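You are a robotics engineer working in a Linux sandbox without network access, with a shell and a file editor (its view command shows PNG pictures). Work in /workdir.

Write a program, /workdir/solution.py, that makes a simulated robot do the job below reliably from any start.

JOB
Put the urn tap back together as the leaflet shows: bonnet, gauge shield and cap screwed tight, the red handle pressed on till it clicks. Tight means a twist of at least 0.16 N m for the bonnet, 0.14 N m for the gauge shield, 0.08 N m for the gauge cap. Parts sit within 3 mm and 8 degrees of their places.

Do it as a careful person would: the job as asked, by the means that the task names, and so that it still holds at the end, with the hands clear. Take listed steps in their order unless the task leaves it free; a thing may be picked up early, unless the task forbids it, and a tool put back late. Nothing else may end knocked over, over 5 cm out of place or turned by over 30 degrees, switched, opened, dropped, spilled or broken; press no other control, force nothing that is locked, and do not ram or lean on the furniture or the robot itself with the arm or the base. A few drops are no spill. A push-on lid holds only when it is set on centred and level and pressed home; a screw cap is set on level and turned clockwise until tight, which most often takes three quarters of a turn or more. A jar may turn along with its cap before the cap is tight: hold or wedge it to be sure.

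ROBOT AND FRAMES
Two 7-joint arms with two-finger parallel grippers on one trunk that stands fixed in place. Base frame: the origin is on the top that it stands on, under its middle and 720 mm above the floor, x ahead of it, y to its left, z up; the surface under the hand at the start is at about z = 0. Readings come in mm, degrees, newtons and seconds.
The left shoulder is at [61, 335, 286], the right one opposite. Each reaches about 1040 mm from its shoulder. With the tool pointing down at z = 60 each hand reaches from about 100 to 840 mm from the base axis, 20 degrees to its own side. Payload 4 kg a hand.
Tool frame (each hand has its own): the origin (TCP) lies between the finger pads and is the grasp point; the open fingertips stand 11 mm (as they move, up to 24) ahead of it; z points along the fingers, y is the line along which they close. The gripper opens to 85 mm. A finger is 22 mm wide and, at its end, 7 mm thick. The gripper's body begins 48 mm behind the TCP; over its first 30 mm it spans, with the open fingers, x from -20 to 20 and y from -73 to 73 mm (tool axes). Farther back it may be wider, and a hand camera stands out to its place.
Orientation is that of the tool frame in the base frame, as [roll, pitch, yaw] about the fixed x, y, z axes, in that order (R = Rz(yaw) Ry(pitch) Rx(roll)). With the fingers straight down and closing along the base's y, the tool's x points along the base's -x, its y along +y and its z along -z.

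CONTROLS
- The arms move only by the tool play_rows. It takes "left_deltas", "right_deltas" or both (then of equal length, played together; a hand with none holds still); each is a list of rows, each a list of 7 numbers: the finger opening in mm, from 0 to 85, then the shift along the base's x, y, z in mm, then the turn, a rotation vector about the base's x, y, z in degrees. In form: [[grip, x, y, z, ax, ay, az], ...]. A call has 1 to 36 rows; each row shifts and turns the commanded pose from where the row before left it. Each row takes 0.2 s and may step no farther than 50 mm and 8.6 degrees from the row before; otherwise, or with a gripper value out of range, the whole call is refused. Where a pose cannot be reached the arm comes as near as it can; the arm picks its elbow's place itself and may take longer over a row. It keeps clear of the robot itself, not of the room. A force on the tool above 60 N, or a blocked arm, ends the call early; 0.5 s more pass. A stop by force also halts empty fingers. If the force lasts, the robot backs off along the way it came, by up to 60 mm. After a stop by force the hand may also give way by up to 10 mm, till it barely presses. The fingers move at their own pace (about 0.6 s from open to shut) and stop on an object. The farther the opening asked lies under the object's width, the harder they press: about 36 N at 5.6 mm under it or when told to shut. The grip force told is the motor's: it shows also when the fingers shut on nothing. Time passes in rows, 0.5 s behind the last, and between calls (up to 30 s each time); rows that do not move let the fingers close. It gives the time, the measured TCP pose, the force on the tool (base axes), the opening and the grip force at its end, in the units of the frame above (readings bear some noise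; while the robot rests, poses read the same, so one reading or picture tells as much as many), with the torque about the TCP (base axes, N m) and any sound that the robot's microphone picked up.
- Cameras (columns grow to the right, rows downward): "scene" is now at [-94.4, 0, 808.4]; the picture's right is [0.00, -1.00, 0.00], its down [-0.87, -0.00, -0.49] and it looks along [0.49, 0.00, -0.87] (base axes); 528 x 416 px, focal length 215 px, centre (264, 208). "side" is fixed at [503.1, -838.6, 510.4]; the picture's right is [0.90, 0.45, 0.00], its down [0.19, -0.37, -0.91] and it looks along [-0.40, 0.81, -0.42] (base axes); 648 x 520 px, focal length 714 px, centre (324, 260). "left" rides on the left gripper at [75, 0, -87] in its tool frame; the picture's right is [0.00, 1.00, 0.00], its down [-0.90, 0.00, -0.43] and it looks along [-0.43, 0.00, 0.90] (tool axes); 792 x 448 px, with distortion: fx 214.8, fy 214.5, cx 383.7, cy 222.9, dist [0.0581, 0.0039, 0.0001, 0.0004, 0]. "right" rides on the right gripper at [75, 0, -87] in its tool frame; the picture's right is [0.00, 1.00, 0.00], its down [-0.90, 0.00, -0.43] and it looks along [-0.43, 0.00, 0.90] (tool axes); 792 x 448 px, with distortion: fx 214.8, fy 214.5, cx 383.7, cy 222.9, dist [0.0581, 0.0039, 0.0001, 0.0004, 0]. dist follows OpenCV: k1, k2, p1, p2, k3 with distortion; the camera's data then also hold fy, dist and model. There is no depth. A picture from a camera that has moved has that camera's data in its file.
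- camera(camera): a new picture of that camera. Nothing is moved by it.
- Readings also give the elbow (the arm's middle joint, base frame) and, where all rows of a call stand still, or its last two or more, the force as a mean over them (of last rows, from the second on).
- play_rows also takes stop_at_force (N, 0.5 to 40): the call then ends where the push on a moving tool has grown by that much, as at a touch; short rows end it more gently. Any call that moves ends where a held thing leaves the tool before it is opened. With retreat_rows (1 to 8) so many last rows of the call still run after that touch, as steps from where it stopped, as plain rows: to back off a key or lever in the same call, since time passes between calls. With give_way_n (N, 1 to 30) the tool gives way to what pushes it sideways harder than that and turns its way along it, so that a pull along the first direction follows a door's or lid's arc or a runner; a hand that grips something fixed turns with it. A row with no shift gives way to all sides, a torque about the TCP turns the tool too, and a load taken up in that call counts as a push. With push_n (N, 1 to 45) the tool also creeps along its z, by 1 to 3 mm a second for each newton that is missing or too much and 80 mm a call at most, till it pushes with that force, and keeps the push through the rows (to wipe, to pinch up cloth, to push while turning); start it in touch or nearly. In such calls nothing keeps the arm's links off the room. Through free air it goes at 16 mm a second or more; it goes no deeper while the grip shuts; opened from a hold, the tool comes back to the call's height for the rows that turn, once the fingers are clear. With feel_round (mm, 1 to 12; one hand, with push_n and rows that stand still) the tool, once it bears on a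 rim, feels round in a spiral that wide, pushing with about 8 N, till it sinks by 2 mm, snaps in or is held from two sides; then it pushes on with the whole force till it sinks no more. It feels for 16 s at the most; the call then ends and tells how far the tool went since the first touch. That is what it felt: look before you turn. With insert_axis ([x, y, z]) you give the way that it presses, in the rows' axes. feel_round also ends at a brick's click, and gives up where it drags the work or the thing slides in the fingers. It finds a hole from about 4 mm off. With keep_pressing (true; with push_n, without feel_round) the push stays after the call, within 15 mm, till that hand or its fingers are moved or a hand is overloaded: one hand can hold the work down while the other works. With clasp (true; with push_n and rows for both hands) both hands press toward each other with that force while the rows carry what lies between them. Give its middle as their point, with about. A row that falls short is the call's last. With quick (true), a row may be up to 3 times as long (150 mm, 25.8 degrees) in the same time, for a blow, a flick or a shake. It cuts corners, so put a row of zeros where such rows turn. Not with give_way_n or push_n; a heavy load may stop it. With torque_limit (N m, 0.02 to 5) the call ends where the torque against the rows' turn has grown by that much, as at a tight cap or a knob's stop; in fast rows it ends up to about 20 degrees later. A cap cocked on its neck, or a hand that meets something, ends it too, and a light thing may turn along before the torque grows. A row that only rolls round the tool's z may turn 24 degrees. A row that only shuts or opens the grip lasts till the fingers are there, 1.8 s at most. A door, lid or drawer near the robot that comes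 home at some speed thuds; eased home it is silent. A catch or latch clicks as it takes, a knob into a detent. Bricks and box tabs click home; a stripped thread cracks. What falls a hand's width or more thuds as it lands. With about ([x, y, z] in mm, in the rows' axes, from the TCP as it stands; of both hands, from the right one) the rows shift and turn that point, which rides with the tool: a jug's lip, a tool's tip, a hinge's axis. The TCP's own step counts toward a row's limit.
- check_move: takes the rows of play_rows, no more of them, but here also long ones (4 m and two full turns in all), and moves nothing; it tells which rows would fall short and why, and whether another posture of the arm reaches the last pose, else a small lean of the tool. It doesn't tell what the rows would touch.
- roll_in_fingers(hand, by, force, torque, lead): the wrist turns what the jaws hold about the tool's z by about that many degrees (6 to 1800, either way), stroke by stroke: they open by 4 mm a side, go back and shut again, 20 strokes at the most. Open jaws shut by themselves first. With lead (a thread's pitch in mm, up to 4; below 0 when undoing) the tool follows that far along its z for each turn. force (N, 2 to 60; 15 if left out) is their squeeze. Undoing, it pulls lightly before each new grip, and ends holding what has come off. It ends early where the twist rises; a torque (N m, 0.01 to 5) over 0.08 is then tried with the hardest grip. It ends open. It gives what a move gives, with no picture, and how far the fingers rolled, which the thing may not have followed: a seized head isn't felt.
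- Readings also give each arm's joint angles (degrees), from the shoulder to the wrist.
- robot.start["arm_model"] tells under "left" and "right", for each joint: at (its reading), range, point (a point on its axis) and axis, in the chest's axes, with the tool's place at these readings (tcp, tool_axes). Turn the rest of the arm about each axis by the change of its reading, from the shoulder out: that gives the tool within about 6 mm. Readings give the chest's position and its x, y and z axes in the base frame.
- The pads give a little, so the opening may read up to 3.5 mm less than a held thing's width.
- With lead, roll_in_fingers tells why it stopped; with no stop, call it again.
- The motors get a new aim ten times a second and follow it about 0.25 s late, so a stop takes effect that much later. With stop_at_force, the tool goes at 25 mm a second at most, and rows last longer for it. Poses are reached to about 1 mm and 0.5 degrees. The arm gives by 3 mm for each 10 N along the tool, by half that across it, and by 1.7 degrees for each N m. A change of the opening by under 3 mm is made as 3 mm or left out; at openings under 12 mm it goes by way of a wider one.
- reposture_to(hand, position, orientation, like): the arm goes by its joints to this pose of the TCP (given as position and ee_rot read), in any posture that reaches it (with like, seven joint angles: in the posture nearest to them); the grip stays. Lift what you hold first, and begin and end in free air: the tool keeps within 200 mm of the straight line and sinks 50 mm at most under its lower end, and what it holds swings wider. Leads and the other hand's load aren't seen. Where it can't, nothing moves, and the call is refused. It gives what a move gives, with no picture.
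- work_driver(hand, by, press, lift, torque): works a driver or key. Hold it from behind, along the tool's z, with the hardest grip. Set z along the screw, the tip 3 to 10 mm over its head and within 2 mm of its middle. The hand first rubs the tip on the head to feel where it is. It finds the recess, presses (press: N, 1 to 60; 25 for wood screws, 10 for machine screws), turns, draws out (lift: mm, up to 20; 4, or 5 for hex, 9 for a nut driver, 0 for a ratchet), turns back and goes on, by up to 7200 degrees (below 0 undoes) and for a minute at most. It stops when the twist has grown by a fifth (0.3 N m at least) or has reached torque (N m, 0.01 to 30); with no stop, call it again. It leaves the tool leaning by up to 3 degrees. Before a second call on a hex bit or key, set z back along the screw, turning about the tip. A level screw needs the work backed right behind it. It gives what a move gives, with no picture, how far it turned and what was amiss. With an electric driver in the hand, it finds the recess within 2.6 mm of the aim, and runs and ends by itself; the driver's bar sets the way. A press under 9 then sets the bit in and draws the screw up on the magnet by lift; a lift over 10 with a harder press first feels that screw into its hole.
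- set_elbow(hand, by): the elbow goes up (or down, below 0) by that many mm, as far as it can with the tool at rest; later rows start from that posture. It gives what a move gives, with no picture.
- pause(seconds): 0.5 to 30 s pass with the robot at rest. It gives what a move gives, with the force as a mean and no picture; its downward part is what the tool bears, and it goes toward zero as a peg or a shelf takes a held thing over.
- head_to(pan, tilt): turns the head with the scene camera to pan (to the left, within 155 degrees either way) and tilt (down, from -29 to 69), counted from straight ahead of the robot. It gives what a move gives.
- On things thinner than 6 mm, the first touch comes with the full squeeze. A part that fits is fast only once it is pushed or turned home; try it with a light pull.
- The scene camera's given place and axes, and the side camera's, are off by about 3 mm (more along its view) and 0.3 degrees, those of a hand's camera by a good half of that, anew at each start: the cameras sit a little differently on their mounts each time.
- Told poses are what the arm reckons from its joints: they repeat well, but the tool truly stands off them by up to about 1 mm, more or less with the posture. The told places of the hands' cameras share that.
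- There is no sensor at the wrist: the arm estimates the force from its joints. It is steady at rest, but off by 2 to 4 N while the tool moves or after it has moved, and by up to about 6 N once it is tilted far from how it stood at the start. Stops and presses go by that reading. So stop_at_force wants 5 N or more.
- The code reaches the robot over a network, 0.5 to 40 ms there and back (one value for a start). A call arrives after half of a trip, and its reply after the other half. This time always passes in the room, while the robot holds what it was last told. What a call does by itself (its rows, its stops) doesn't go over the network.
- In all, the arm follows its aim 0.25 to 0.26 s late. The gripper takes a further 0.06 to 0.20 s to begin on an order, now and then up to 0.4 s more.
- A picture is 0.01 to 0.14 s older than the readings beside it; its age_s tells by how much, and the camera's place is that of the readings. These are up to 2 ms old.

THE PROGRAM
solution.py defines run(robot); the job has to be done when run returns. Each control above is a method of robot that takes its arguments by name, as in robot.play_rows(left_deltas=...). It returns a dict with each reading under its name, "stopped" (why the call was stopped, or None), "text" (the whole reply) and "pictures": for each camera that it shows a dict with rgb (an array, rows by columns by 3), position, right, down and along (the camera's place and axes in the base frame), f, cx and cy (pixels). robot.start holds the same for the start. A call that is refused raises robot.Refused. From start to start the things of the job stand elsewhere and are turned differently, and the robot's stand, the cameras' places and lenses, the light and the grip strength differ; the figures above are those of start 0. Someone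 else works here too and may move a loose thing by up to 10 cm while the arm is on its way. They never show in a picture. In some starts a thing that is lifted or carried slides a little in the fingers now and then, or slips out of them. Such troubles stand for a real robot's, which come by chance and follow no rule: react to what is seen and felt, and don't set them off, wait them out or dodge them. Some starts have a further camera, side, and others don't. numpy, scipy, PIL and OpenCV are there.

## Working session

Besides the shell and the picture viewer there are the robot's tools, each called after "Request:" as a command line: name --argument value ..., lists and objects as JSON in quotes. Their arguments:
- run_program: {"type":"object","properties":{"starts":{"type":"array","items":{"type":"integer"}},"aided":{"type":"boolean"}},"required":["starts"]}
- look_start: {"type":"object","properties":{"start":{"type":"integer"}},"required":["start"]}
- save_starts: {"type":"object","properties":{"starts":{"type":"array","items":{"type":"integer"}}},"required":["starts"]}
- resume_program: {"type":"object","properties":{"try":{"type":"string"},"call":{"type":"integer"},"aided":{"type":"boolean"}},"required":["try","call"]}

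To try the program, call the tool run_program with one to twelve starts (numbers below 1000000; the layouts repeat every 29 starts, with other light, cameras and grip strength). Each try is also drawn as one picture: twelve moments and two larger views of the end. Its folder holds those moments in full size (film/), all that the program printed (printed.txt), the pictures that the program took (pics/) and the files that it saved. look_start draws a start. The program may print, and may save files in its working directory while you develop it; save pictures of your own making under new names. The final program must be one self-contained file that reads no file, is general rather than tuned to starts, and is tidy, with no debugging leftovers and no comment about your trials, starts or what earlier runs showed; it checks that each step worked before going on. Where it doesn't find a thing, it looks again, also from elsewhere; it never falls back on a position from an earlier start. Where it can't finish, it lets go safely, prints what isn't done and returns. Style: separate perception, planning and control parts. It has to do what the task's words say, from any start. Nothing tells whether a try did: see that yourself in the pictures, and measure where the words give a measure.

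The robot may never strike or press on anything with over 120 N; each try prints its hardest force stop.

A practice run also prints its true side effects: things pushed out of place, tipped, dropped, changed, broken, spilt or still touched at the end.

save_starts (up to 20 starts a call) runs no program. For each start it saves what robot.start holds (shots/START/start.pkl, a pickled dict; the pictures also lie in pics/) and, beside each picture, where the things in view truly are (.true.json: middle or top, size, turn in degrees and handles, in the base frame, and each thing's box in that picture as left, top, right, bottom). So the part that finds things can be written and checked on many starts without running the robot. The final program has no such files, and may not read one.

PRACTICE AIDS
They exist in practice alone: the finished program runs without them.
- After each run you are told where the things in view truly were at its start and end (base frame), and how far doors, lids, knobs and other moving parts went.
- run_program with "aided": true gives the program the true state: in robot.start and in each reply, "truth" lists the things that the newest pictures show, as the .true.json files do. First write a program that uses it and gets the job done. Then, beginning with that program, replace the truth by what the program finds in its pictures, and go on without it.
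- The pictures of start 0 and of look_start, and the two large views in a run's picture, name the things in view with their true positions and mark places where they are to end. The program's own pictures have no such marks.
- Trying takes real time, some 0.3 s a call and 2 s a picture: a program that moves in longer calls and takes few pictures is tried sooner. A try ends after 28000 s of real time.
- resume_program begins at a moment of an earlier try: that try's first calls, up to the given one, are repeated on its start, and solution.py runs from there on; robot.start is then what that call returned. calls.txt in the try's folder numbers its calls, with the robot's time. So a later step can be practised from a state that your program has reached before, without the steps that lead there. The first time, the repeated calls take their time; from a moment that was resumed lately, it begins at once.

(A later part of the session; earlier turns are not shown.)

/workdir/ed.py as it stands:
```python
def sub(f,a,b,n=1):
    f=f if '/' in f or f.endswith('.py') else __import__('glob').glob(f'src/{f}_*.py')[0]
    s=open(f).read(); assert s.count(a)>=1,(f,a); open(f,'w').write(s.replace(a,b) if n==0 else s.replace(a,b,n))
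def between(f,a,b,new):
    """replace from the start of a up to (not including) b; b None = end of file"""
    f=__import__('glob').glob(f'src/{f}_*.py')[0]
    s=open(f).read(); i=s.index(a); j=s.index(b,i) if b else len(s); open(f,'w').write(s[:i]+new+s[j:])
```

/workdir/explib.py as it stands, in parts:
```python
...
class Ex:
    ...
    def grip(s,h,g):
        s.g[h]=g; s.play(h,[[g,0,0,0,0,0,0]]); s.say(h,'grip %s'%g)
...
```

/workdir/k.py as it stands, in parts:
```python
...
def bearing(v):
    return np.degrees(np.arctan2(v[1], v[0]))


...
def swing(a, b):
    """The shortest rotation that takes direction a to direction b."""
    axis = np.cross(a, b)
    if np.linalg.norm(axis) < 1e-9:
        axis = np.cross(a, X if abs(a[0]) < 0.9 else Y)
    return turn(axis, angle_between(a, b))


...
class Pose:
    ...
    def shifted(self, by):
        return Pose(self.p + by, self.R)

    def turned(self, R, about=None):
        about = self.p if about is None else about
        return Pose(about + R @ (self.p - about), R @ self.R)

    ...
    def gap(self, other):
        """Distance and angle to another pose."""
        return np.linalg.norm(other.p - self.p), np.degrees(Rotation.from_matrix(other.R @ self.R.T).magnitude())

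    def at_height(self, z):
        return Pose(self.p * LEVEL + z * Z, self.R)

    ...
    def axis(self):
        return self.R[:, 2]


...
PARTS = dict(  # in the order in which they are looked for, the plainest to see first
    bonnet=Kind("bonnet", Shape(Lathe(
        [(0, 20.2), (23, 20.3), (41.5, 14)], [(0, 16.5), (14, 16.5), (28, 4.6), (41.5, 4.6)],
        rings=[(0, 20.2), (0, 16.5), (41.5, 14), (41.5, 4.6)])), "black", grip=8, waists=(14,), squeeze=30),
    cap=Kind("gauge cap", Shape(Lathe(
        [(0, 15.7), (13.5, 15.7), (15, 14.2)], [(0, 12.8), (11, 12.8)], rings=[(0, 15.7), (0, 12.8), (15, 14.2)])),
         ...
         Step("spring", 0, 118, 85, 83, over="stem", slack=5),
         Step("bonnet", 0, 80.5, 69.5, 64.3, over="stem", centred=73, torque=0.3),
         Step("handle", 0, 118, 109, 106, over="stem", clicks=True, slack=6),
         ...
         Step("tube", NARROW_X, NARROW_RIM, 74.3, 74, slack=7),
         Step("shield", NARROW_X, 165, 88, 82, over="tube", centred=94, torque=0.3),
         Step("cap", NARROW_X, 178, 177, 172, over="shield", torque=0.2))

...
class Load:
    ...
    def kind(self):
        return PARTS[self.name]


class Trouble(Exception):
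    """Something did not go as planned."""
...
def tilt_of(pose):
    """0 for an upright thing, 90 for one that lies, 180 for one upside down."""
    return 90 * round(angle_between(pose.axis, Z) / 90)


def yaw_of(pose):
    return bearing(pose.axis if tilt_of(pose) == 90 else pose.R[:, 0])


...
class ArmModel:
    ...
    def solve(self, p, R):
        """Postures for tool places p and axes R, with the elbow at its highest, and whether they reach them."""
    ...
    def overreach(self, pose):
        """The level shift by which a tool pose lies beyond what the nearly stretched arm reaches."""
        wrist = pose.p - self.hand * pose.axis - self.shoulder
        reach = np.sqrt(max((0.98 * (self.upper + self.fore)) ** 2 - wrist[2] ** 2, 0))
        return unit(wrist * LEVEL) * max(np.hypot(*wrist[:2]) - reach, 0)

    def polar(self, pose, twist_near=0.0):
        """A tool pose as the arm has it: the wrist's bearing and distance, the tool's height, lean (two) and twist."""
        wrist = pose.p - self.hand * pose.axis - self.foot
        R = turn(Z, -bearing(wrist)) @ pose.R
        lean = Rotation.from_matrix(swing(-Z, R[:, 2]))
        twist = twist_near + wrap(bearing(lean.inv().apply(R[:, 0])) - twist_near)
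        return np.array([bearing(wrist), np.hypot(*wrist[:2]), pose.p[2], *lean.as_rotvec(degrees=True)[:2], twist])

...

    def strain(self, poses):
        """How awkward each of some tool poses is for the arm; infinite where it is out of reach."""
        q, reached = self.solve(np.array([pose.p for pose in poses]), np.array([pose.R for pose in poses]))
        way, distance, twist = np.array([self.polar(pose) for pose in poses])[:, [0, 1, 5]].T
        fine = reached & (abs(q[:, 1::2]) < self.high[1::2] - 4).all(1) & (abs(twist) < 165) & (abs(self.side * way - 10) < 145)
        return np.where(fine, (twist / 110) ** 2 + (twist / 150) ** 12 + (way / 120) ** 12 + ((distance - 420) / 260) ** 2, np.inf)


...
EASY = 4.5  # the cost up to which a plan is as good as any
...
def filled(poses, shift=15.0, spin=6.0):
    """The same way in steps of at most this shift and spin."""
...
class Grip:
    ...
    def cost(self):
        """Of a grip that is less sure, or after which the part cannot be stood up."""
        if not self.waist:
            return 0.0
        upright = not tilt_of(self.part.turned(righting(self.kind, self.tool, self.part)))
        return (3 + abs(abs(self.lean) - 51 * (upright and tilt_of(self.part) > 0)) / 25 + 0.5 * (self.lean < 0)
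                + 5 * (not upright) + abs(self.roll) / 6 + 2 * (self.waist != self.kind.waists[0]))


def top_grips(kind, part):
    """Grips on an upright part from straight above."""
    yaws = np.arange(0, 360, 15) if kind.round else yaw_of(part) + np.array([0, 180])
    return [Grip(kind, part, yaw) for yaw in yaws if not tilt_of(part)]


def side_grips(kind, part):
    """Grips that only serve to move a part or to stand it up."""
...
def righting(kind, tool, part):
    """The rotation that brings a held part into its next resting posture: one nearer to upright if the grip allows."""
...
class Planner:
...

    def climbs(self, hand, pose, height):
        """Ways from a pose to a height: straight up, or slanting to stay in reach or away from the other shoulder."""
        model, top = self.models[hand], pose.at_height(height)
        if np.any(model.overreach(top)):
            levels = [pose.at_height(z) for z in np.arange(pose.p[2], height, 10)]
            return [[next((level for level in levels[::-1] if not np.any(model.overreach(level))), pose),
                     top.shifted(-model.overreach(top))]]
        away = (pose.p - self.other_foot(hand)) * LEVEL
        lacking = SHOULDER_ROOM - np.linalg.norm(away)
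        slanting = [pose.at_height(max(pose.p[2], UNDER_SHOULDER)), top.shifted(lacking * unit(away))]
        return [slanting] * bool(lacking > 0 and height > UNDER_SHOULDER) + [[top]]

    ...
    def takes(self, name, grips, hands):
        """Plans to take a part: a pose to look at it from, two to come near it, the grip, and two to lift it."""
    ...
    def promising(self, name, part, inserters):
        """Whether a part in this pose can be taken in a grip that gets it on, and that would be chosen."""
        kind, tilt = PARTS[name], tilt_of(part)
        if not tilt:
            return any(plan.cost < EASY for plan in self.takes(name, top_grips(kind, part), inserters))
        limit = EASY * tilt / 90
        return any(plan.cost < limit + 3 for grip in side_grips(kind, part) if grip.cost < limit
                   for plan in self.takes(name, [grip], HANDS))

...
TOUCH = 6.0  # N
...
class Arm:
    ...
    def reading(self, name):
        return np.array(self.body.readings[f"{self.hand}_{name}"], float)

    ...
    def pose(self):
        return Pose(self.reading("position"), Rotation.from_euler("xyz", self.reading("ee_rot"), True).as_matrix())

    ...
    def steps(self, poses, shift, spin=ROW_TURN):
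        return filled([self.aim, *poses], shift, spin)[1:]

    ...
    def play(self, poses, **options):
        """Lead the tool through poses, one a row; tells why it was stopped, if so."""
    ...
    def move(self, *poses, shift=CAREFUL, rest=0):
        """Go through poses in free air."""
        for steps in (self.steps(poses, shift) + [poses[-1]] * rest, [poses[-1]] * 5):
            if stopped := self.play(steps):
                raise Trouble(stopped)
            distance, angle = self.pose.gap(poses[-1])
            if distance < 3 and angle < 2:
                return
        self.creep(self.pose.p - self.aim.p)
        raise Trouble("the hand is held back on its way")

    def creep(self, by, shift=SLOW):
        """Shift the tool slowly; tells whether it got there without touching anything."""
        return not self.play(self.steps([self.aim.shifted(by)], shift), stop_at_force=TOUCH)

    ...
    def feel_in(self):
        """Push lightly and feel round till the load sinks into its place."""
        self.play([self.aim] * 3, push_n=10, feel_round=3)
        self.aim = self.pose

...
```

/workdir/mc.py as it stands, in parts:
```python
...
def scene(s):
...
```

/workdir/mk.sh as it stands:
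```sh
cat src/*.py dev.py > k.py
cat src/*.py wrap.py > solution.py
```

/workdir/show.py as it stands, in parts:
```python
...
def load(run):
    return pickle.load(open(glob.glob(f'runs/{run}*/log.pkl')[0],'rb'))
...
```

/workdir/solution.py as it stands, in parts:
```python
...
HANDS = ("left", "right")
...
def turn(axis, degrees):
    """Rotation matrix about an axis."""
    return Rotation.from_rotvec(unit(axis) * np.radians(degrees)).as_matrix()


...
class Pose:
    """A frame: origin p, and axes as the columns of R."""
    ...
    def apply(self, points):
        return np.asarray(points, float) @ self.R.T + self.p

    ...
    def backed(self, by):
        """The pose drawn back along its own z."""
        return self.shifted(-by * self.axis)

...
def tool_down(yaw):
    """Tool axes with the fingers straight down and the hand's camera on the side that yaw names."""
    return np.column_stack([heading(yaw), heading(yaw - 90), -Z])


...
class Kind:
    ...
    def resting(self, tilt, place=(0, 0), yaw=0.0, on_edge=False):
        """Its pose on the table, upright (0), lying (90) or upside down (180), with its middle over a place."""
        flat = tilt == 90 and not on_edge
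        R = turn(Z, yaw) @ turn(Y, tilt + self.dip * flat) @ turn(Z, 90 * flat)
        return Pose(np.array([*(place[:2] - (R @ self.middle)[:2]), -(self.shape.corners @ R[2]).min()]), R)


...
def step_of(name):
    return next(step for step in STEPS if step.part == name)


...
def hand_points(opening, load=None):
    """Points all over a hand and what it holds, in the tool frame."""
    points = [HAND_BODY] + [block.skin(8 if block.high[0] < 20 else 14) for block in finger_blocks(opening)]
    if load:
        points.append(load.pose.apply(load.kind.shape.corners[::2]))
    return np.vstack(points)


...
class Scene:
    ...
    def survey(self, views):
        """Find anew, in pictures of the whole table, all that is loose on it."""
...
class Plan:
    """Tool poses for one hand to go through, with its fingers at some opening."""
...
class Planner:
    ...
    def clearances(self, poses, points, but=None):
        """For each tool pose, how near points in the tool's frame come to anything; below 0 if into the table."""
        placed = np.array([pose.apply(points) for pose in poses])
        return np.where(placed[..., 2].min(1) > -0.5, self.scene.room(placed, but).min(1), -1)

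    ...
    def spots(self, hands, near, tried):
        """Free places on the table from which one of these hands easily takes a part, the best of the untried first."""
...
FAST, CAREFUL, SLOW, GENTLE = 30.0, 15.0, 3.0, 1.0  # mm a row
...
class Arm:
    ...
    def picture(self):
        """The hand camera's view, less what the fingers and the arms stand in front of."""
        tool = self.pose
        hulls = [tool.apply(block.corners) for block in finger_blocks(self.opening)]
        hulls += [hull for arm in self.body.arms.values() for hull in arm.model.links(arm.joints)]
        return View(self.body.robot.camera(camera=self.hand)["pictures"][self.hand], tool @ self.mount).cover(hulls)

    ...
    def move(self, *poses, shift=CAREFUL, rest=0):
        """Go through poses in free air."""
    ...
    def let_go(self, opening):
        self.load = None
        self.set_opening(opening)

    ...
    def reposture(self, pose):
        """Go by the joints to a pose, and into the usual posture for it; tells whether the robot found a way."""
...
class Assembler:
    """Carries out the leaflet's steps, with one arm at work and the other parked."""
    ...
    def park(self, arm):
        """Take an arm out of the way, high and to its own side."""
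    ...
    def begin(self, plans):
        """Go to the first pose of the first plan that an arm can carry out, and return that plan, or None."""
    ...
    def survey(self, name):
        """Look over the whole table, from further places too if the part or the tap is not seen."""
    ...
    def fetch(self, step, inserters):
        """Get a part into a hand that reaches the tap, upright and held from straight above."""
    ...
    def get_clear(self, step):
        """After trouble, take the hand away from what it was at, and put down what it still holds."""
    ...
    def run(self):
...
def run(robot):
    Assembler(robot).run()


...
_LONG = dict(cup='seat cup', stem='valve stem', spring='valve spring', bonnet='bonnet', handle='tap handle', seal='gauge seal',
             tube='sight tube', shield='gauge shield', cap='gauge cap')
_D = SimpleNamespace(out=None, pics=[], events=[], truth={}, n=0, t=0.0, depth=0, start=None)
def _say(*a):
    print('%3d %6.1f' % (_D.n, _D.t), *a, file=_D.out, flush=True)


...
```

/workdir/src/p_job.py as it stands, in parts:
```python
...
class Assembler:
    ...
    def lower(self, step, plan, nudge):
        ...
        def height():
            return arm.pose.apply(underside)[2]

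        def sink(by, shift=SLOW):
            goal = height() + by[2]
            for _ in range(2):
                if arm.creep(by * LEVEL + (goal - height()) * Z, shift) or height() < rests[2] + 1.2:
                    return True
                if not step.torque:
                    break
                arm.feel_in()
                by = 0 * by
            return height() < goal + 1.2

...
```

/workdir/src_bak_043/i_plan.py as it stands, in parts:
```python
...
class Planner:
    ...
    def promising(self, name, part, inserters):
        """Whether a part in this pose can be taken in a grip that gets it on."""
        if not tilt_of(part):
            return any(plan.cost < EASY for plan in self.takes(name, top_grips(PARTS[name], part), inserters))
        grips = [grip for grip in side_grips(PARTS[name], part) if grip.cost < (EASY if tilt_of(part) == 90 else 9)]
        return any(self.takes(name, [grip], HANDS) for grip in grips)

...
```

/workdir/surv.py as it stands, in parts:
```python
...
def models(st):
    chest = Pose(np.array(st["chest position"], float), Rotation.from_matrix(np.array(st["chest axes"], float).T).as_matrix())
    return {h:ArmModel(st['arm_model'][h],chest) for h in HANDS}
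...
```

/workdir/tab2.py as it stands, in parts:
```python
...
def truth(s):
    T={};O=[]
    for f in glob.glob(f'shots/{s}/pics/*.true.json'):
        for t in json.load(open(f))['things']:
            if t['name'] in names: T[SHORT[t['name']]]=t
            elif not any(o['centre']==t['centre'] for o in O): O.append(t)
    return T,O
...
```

```bash
cd /workdir && awk '$1>=462 && $1<=500' runs/049_start19/trace.txt | grep -v "PIC" | grep -v "(1, array.*stop_at" | cut -c1-215; for f in runs/04[39]_*/trace.txt; do awk -v f=$f '/=====/{p=$NF} /SIGHT_LOAD/{l=$0} /roll/{if(l&&p=="shield"){sub(/.*slid/,"",l); print substr(f,6,11),l}; l=""}' $f; done | cut -c1-170
```

```text
462  749.1 E69 SIGHT 0.1s shield [200.2  98.4  47.3] tilt 0 yaw 102 TRUE [200.0, 99.0, 48.0] tilt 0 (n462)
463  751.1 r play (7, array([ 37.7,  63.4, -15.7]))  -> [200.2  98.1 144.9] F [-1.1 -0.8  1.3] w 35.2 0.0 q [35, 45, -62, 98, 44, 65, -51]   
464  751.1 E70 SIGHT 0.2s shield [200.2  98.2  47.4] tilt 0 yaw 102 TRUE [200.0, 99.0, 48.0] tilt 0 (n464)
465  752.1 r play (1, array([ 0. , -0.2,  0.1]))  -> [200.3  98.  145.2] F [-0.9 -0.8  1.3] w 35.2 0.1 q [35, 45, -62, 98, 44, 65, -51]   
466  755.6 r play (15, array([  0.,   0., -45.])) {'stop_at_force': 6.0} -> [200.3  97.5  99.4] F [-0.5  0.1  0.3] w 35.2 0.1 q [37, 48, -58, 101, 48, 59, -54]   
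467  756.7 r play (1, array([0., 0., 0.]))  -> [200.3  97.6  99.6] F [-0.4  0.2  0.7] w 23.2 36.0 q [37, 48, -58, 101, 48, 59, -54]   
468  758.1 r play (4, array([0., 0., 0.]))  -> [200.3  97.6  99.6] F [-0.3  0.2  0.7] w 23.2 35.9 q [37, 48, -58, 101, 48, 59, -54]   
469  758.8 r play (1, array([0., 0., 4.]))  -> [200.4  97.7 104.1] F [ 0.1 -0.6 -1.4] w 23.2 35.5 q [37, 48, -58, 101, 48, 59, -54]   
470  760.1 r play (4, array([ 0.,  0., 45.]))  -> [200.3  98.  149.4] F [-0.3 -0.7 -1.1] w 23.2 35.4 q [35, 45, -62, 98, 44, 65, -51]   
472  762.9 r play (10, array([  0.,   0., 150.]))  -> [200.6  97.5 299.1] F [-0.7 -0.2  0.1] w 23.2 35.7 q [33, 36, -70, 82, 34, 85, -42]   
473  765.2 r play (9, array([  -9.2, -242.9,    0. ]))  -> [ 191.7 -145.7  298.8] F [-0.4 -0.3 -1. ] w 23.2 36.0 q [-36, 28, -120, 116, 25, 80, -33]   
474  766.2 r play (2, array([0. , 0. , 3.4]))  -> [ 191.8 -145.3  302.9] F [-0.1 -0.4 -1.8] w 23.2 36.0 q [-36, 28, -121, 115, 25, 81, -33]   
474  766.2 >> lower 
475  766.2 E71 SIGHT_LOAD 0.7s shield slid False 0.68 0.81 held [  0.3  -0.  100.2] ax [  0.1   0.  -57.3] | [ 192.4 -145.   250.7] tilt 0 yaw 102 TRUE [192.0, -145.0, 248.0] tilt 1 (n475)
476  768.9 r play (7, array([38.1, 64.6,  0. ]))  -> [229.4 -80.2 302.1] F [-1.5 -2.  -0.5] w 23.2 35.5 q [-16, 24, -97, 106, 25, 78, -27]   
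477  768.9 E72 SIGHT_LOAD 0.6s shield slid False 0.63 0.72 held [  0.3  -0.  100.2] ax [  0.1   0.  -57.3] | [230.  -79.9 249.9] tilt 0 yaw 102 TRUE [230.0, -80.0, 248.0] tilt 1 (n477)
477  768.9 E73 SIGHT_TARGET 0.3s meets [229.7 -79.8 164.6] rests [229.7 -79.9  87.6] tap [230.1 -12.1  -0.4]
478  770.6 r play (1, array([-0.6,  0.2,  0. ]))  -> [229.3 -80.2 302.1] F [-1.4 -2.1 -0.5] w 23.2 35.9 q [-16, 24, -97, 106, 25, 78, -27]   
479  772.1 r play (5, array([ -0.5,   0.2, -25.8]))  -> [228.4 -80.2 276.1] F [-1.6 -2.1  1.6] w 23.2 35.8 q [-14, 25, -94, 110, 27, 74, -29]   
486  777.4 r play (2, array([-0.3, -0.1,  9.5]))  -> [229.3 -79.8 276.3] F [ 0.5 -1.5 -0.3] w 23.2 36.3 q [-14, 25, -94, 110, 26, 74, -29]   
493  783.6 r play (7, array([ 0. ,  0. , -6.5])) {'stop_at_force': 6.0} -> [229.4 -79.8 260.6] F [-0.6  0.2  0.8] w 23.2 35.8 q [-12, 25, -92, 112, 27, 71, -30]   
494  788.8 r play (23, array([ -0.6,  -0.3, -66.8])) {'stop_at_force': 6.0} -> [228.2 -80.6 193.9] F [-0.7 -2.2  0.2] w 23.2 35.7 q [-4, 29, -82, 120, 34, 60, -36]   
495  789.7 r play (3, array([ 0. ,  0. , -8.1])) {'stop_at_force': 6.0} -> [228.3 -80.7 193. ] F [-0.7 -1.3  1.2] w 23.2 35.4 q [-4, 29, -81, 120, 34, 60, -36] stopped in row 2 (right hand): the force on the tool ch
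496  798.0 r play (3, array([0., 0., 0.])) {'push_n': 10, 'feel_round': 3} -> [229.  -80.  190.8] F [-0.1 -0.6  0.3] w 23.2 35.7 q [-3, 28, -80, 120, 34, 59, -35] stopped in row 3 (right hand): it sank and bears aga
497  799.1 r play (2, array([ 0.,  0., -5.])) {'stop_at_force': 6.0} -> [229.  -80.  190.8] F [-0.3 -0.7  0.6] w 23.2 35.8 q [-3, 28, -80, 120, 34, 59, -35] stopped in row 2 (right hand): the force on the tool chang
498  805.7 r play (3, array([0., 0., 0.])) {'push_n': 10, 'feel_round': 3} -> [229.2 -80.1 190.6] F [-0.9 -0.1  1.1] w 23.2 35.6 q [-4, 28, -80, 121, 33, 58, -34] stopped in row 3 (right hand): it sank and bears aga
499  805.7 E74 SIGHT_LOAD 0.6s shield slid False 0.64 0.81 held [  0.3  -0.  100.2] ax [  0.1   0.  -57.3] | [229.5 -79.2 138.4] tilt 1 yaw 101 TRUE [229.0, -79.0, 136.0] tilt 0 (n499)
500  810.7 r play (19, array([  0. ,   0. , 111.4]))  -> [229.1 -80.1 301.9] F [ 0.2 -0.9 -1.5] w 23.2 35.5 q [-18, 22, -96, 106, 23, 77, -25]   
043_start16  False 0.69 0.70 held [  0.2   0.  100.6] ax [  0.1   0.  -57.3] | [263.9 -45.4 135.3] tilt 0 yaw -68 TRUE [265.0, -44.0, 136.0] tilt 0 (n520)
043_start17  False 0.57 0.57 held [ -0.2   0.  100. ] ax [  0.2  -0.  -57.3] | [264.4 -44.6 135.7] tilt 0 yaw -40 TRUE [265.0, -44.0, 136.0] tilt 0 (n494)
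043_start18  False 0.69 0.62 held [ 0.2  0.  99.8] ax [ -0.1  -0.  -57.3] | [229.9  -8.6 135.7] tilt 0 yaw 159 TRUE [229.0, -9.0, 136.0] tilt 0 (n718)
043_start19  False 0.73 0.71 held [  0.9  -0.  100.2] ax [ -0.2  -0.  -57.3] | [229.2 -79.6 135.3] tilt 0 yaw -79 TRUE [229.0, -79.0, 136.0] tilt 0 (n808)
043_start20  False 0.71 0.71 held [-0.1 -0.  99.8] ax [  0.2   0.  -57.3] | [264.6 -44.1 135.3] tilt 0 yaw -16 TRUE [265.0, -44.0, 136.0] tilt 0 (n918)
043_start22  False 0.58 0.64 held [ 0.7 -0.  99.8] ax [ -0.2   0.  -57.3] | [229.1  -8.7 137.1] tilt 0 yaw 80 TRUE [229.0, -9.0, 136.0] tilt 0 (n687)
043_start23  False 0.68 0.68 held [  1.1  -0.  100.1] ax [ -0.4   0.  -57.3] | [230.  -79.4 135.7] tilt 0 yaw -16 TRUE [229.0, -79.0, 136.0] tilt 0 (n681)
043_start24  False 0.61 0.69 held [ -0.5   0.  100.4] ax [  0.2   0.  -57.3] | [158.5 133.  135.4] tilt 0 yaw -92 TRUE [159.0, 133.0, 136.0] tilt 0 (n827)
043_start26  False 0.50 0.50 held [ 0.3  0.  99.9] ax [  0.1   0.  -57.3] | [229.1 -80.  135.3] tilt 0 yaw -156 TRUE [229.0, -79.0, 136.0] tilt 0 (n654)
043_start4/  False 0.44 0.43 held [  0.7  -0.  100.2] ax [ -0.1  -0.  -57.3] | [229.5 -80.1 138. ] tilt 2 yaw 26 TRUE [229.0, -79.0, 136.0] tilt 0 (n690)
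049_start0/  False 0.67 0.73 held [  0.2  -0.  100.5] ax [  0.1  -0.  -57.3] | [264.5 -44.3 135.8] tilt 0 yaw 67 TRUE [265.0, -44.0, 136.0] tilt 0 (n646)
049_start1/  False 0.72 0.71 held [ 0.  -0.  99.6] ax [ -0.   -0.  -57.3] | [229.1  -9.  135.1] tilt 0 yaw 163 TRUE [229.0, -9.0, 136.0] tilt 0 (n502)
049_start12  False 0.64 0.74 held [ 0.1  0.  99.7] ax [ -0.    0.  -57.3] | [264.   27.5 136.6] tilt 0 yaw -60 TRUE [265.0, 27.0, 136.0] tilt 0 (n630)
049_start2/  False 0.66 0.67 held [-0.  -0.  99.9] ax [ -0.2   0.  -57.3] | [229.  -79.  135.2] tilt 0 yaw -67 TRUE [229.0, -79.0, 136.0] tilt 0 (n534)
049_start21  False 0.75 0.73 held [ 0.1  0.  99.9] ax [  0.1  -0.  -57.3] | [228.8 -80.4 135.2] tilt 0 yaw -89 TRUE [229.0, -79.0, 136.0] tilt 0 (n569)
049_start27  False 0.64 0.69 held [ -0.2  -0.  100. ] ax [  0.3  -0.  -57.3] | [229.   -9.6 135.4] tilt 1 yaw 163 TRUE [229.0, -9.0, 136.0] tilt 0 (n569)
049_start28  False 0.68 0.68 held [  0.4   0.  100. ] ax [ -0.2   0.  -57.3] | [228.7  -9.5 135.2] tilt 0 yaw 60 TRUE [229.0, -9.0, 136.0] tilt 0 (n545)
049_start3/  False 0.76 0.69 held [  0.5  -0.  100.1] ax [  0.1   0.  -57.3] | [229.7 -79.3 135.8] tilt 0 yaw 125 TRUE [229.0, -79.0, 136.0] tilt 0 (n510)
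049_start6/  False 0.66 0.66 held [  0.3  -0.  100.2] ax [  0.1  -0.  -57.3] | [229.3  -8.5 135. ] tilt 0 yaw -25 TRUE [229.0, -9.0, 136.0] tilt 0 (n689)
```

```bash
cd /workdir && cat > fix8.py <<'E'
from ed import *
sub('g','''    return bearing(pose.axis if tilt_of(pose) == 90 else pose.R[:, 0])''','''    return bearing(pose.axis if tilt_of(pose) == 90 else pose.R[:, 0] * pose.axis[2])''')
between('i','''        """Of a grip that is less sure''','def top_grips','''        """Of a grip that is less sure, or in which the part cannot be brought nearer to upright."""
        if not self.waist:
            return 0.0
        before, after = tilt_of(self.part), tilt_of(self.part.turned(righting(self.kind, self.tool, self.part)))
        return (3 + abs(abs(self.lean) - 51 * (after < before)) / 25 + 0.5 * (self.lean < 0)
                + 5 * (after == before > 0) + abs(self.roll) / 6 + 2 * (self.waist != self.kind.waists[0]))


''')
sub('i','''        kind, tilt = PARTS[name], tilt_of(part)
        if not tilt:
            return any(plan.cost < EASY for plan in self.takes(name, top_grips(kind, part), inserters))
        limit = EASY * tilt / 90
        return any(plan.cost < limit + 3 for grip in side_grips(kind, part) if grip.cost < limit
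''','''        if not tilt_of(part):
            return any(plan.cost < EASY for plan in self.takes(name, top_grips(PARTS[name], part), inserters))
        return any(plan.cost < EASY + 3 for grip in side_grips(PARTS[name], part) if grip.cost < EASY
''')
between('i','    def climbs','        away = (pose.p','''    def climbs(self, hand, pose, height):
        """Ways from a pose to a height: straight up, or slanting to stay in reach or away from the other shoulder."""
        model, top = self.models[hand], pose.at_height(height)
        if not model.within_reach([top]):
            levels = model.within_reach([pose] + [pose.at_height(z) for z in np.arange(pose.p[2], height, 10)])
            erect = top.turned(swing(top.axis, -Z))
            tops = [top.shifted(-model.overreach(top)) for top in filled([top, erect])]
            return [[(levels or [pose])[-1], (model.within_reach(tops) or tops[::-1])[0]]]
''')
between('h','    def strain',None,'''    def comes_to(self, poses):
        """For each of some tool poses, whether the arm gets there without a joint at its end."""
        q, reached = self.solve(np.array([pose.p for pose in poses]), np.array([pose.R for pose in poses]))
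        return reached & (abs(q[:, 1::2]) < self.high[1::2] - 4).all(1)

    def within_reach(self, poses):
        """Those of some tool poses that the arm gets to without being stretched out."""
        return [pose for pose, fine in zip(poses, self.comes_to(poses)) if fine and np.linalg.norm(self.overreach(pose)) < 1]

    def strain(self, poses):
        """How awkward each of some tool poses is for the arm; infinite where it is out of reach."""
        way, distance, twist = np.array([self.polar(pose) for pose in poses])[:, [0, 1, 5]].T
        fine = self.comes_to(poses) & (abs(twist) < 165) & (abs(self.side * way - 10) < 145)
        strain = (twist / 110) ** 2 + (twist / 150) ** 12 + (way / 120) ** 12 + ((distance - 420) / 260) ** 2
        return np.where(fine, strain, np.inf)
''')
between('m','''        for steps in (self.steps(poses, shift)''','    def creep','''        for tries, rest in enumerate((rest, 5, 5)):
            if stopped := self.play(self.steps(poses[-1:] if tries else poses, shift) + [poses[-1]] * rest):
                raise Trouble(stopped)
            distance, angle = self.pose.gap(poses[-1])
            if distance < 3 and angle < 2:
                return
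            if np.linalg.norm(self.reading("wrist_force")) > 2 * TOUCH:
                break
            if tries:  # nothing holds it, so the commanded pose has strayed from the aim
                self.aim = self.pose
        self.creep(self.pose.p - self.aim.p)
        raise Trouble("the hand is held back on its way")

''')
between('p','''            for _ in range(2):
                if arm.creep(by''','''            return height() < goal + 1.2''','''            if arm.creep(by, shift) or height() < rests[2] + 1.2:
                return True
            if step.torque:
                arm.feel_in()
                arm.creep(min(goal - height(), 0) * Z, shift)
''')
sub('c','centred=73, torque=0.3)','centred=73, torque=0.3, play=5)')
sub('c','centred=94, torque=0.3)','centred=94, torque=0.3, play=6)')
sub('c','over="shield", torque=0.2)','over="shield", torque=0.2, play=4)')
E
python3 fix8.py; sh mk.sh; grep -A26 "def lower" src/p_job.py | tail -18;  for f in runs/04[39]_*/trace.txt; do awk -v f=$f '/=====/{p=$NF} /SIGHT_LOAD/{l=$0} /roll/{if(l&&p!="shield"){sub(/.*slid/,"",l); sub(/held.*\|/,"",l); print p,substr(f,6,11),l}; l=""}' $f; done | sort | cut -c1-130 | awk '{print $1,$2,$4,$5,$0}' | sed -E 's/^(\S+ \S+ \S+ \S+).*\[[^]]* ([0-9.]+) *\] tilt ([0-9]+).*, ([0-9.]+)\] tilt ([0-9]+).*/\1 \2 true \4 t\5/' | paste - - -
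```

```text
        def height():
            return arm.pose.apply(underside)[2]

        def sink(by, shift=SLOW):
            goal = height() + by[2]
            if arm.creep(by, shift) or height() < rests[2] + 1.2:
                return True
            if step.torque:
                arm.feel_in()
                arm.creep(min(goal - height(), 0) * Z, shift)
            return height() < goal + 1.2

        arm.move(arm.aim.shifted((meets - arm.pose.apply(underside)) * LEVEL))
        lowest = rests[2] - 2 * bool(step.torque)
        entered = arm.line_up(meets + 2.5 * Z, underside) and sink(max(lowest - height(), -6.5) * Z, GENTLE)
        if entered and step.centred:
            entered = sink(rests + (step.centred - step.rests) * Z - arm.pose.apply(underside))
        if entered and height() > rests[2] + 1.2:
bonnet 043_start16 0.66 0.68 91.6 true 91.0 t0	bonnet 043_start17 0.60 0.59 90.8 true 91.0 t0	bonnet 043_start18 0.72 0.73 90.8 true 91.0 t0
bonnet 043_start19 0.73 0.73 90.4 true 91.0 t0	bonnet 043_start20 0.82 0.83 90.2 true 91.0 t0	bonnet 043_start21 0.63 0.67 91.3 true 91.0 t0
bonnet 043_start22 0.73 0.74 91.2 true 91.0 t0	bonnet 043_start23 0.61 0.61 90.2 true 91.0 t0	bonnet 043_start24 0.62 0.62 91.2 true 91.0 t0
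bonnet 043_start26 0.54 0.53 90.4 true 91.0 t0	bonnet 043_start27 0.72 0.73 90.9 true 91.0 t0	bonnet 043_start4/ 0.64 0.64 90.8 true 91.0 t0
bonnet 049_start0/ 0.70 0.71 91.2 true 91.0 t0	bonnet 049_start1/ 0.72 0.72 90.6 true 91.0 t0	bonnet 049_start12 0.77 0.77 90.6 true 91.0 t0
bonnet 049_start14 0.61 0.60 91.2 true 91.0 t0	bonnet 049_start19 0.78 0.78 90.7 true 91.0 t0	bonnet 049_start2/ 0.59 0.58 90.5 true 91.0 t0
bonnet 049_start21 0.65 0.66 90.2 true 91.0 t0	bonnet 049_start27 0.77 0.78 90.1 true 91.0 t0	bonnet 049_start28 0.70 0.75 90.9 true 91.0 t0
bonnet 049_start3/ 0.68 0.69 91.1 true 91.0 t0	bonnet 049_start6/ 0.59 0.59 91. true 91.0 t0	cap 043_start16 0.81 0.81 184.4 true 184.0 t0
cap 043_start17 0.93 0.96 184. true 184.0 t0	cap 043_start18 0.86 0.86 183.6 true 184.0 t0	cap 043_start19 0.93 0.91 183.5 true 184.0 t0
cap 043_start20 0.99 0.99 183.7 true 184.0 t0	cap 043_start22 0.82 0.81 184.6 true 184.0 t0	cap 043_start23 0.93 0.93 184.1 true 184.0 t0
cap 043_start24 0.94 0.93 183.7 true 184.0 t0	cap 043_start26 0.99 0.99 183.4 true 184.0 t0	cap 043_start4/ 0.99 0.99 184.2 true 184.0 t0
cap 049_start0/ 0.98 0.99 184.7 true 184.0 t0	cap 049_start1/ 0.79 0.83 183.3 true 184.0 t0	cap 049_start12 0.93 0.93 183.4 true 184.0 t0
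cap 049_start2/ 0.85 0.86 183.7 true 184.0 t0	cap 049_start21 0.88 0.88 183.9 true 184.0 t0	cap 049_start27 0.86 0.86 183.8 true 184.0 t0
cap 049_start28 0.96 0.96 183.7 true 184.0 t0	cap 049_start3/ 0.98 0.99 184.1 true 184.0 t0	cap 049_start6/ 0.82 0.84 183.7 true 184.0 t0
```

```bash
cd /workdir && python3 -c "
from ed import *
sub('p','''            arm.move(*climbs[0])
            if not arm.reposture(goal.at_height(arm.aim.p[2])):''','''            arm.play(arm.steps(climbs[0], CAREFUL))
            if not arm.reposture(goal.at_height(climbs[0][-1].p[2])):''')
" && cat > x2.py <<'E'

def _true(name):
    t=_D.truth[_LONG[name]]; k=PARTS[name]
    return k.resting(90*round(t['tilt']/90), np.array(t['centre'],float), t['yaw']-90)
def _drop(job, name, rng, height, leans):
    arm=job.arm; load=arm.load; P=job.planner; pts=hand_points(50,load); plans=[]
    for spot in P.spots(HANDS, arm.aim.p, [])[:12]:
        for lean in leans:
            for yaw in rng.permutation(np.arange(0,360,30)):
                R=tool_down(yaw)@turn(Y,lean); p=Pose(spot+height*Z-R@load.pose.apply(load.kind.middle),R)
                if P.strain(arm.hand,[p,p.backed(50)])<3 and P.clearances([p,p.backed(50)],pts).min()>15 and p.apply(pts)[:,2].min()>10:
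                    plans.append(Plan(arm.hand,[p,p.backed(50)],0))
        if len(plans)>5: break
    plan=job.begin(plans)
    if not plan: raise Trouble('no drop')
    arm.let_go(55); arm.move(plan.poses[1],rest=8); arm.picture()
def _run(robot):
    job=Assembler(robot); rng=np.random.default_rng(int(abs(robot.start['left_position'][0])*10))
    for arm in job.arms.values(): job.park(arm)
    job.survey('tube')
    for n in ('cup','spring','seal','cap','bonnet','stem','tube'):
        if n in('stem','tube','spring','seal') and rng.random()<0.4: continue
        try:
            job.fetch(step_of(n),list(HANDS)); _drop(job,n,rng,rng.uniform(70,130),(int(rng.uniform(55,85)),50,35))
        except Trouble as e:
            print('setup',n,e)
            with suppress(Trouble): job.get_clear(step_of(n))
        job.scene.loose[n]=_true(n)
    job.survey('shield'); _say('SETUP DONE')
    print('setup done',_D.n,' '.join('%s %d'%(n,_D.truth[_LONG[n]]['tilt']) for n in PARTS))
    job.run()
E
sh mk.sh; cat x2.py >> solution.py
```

```text
(no output)
```

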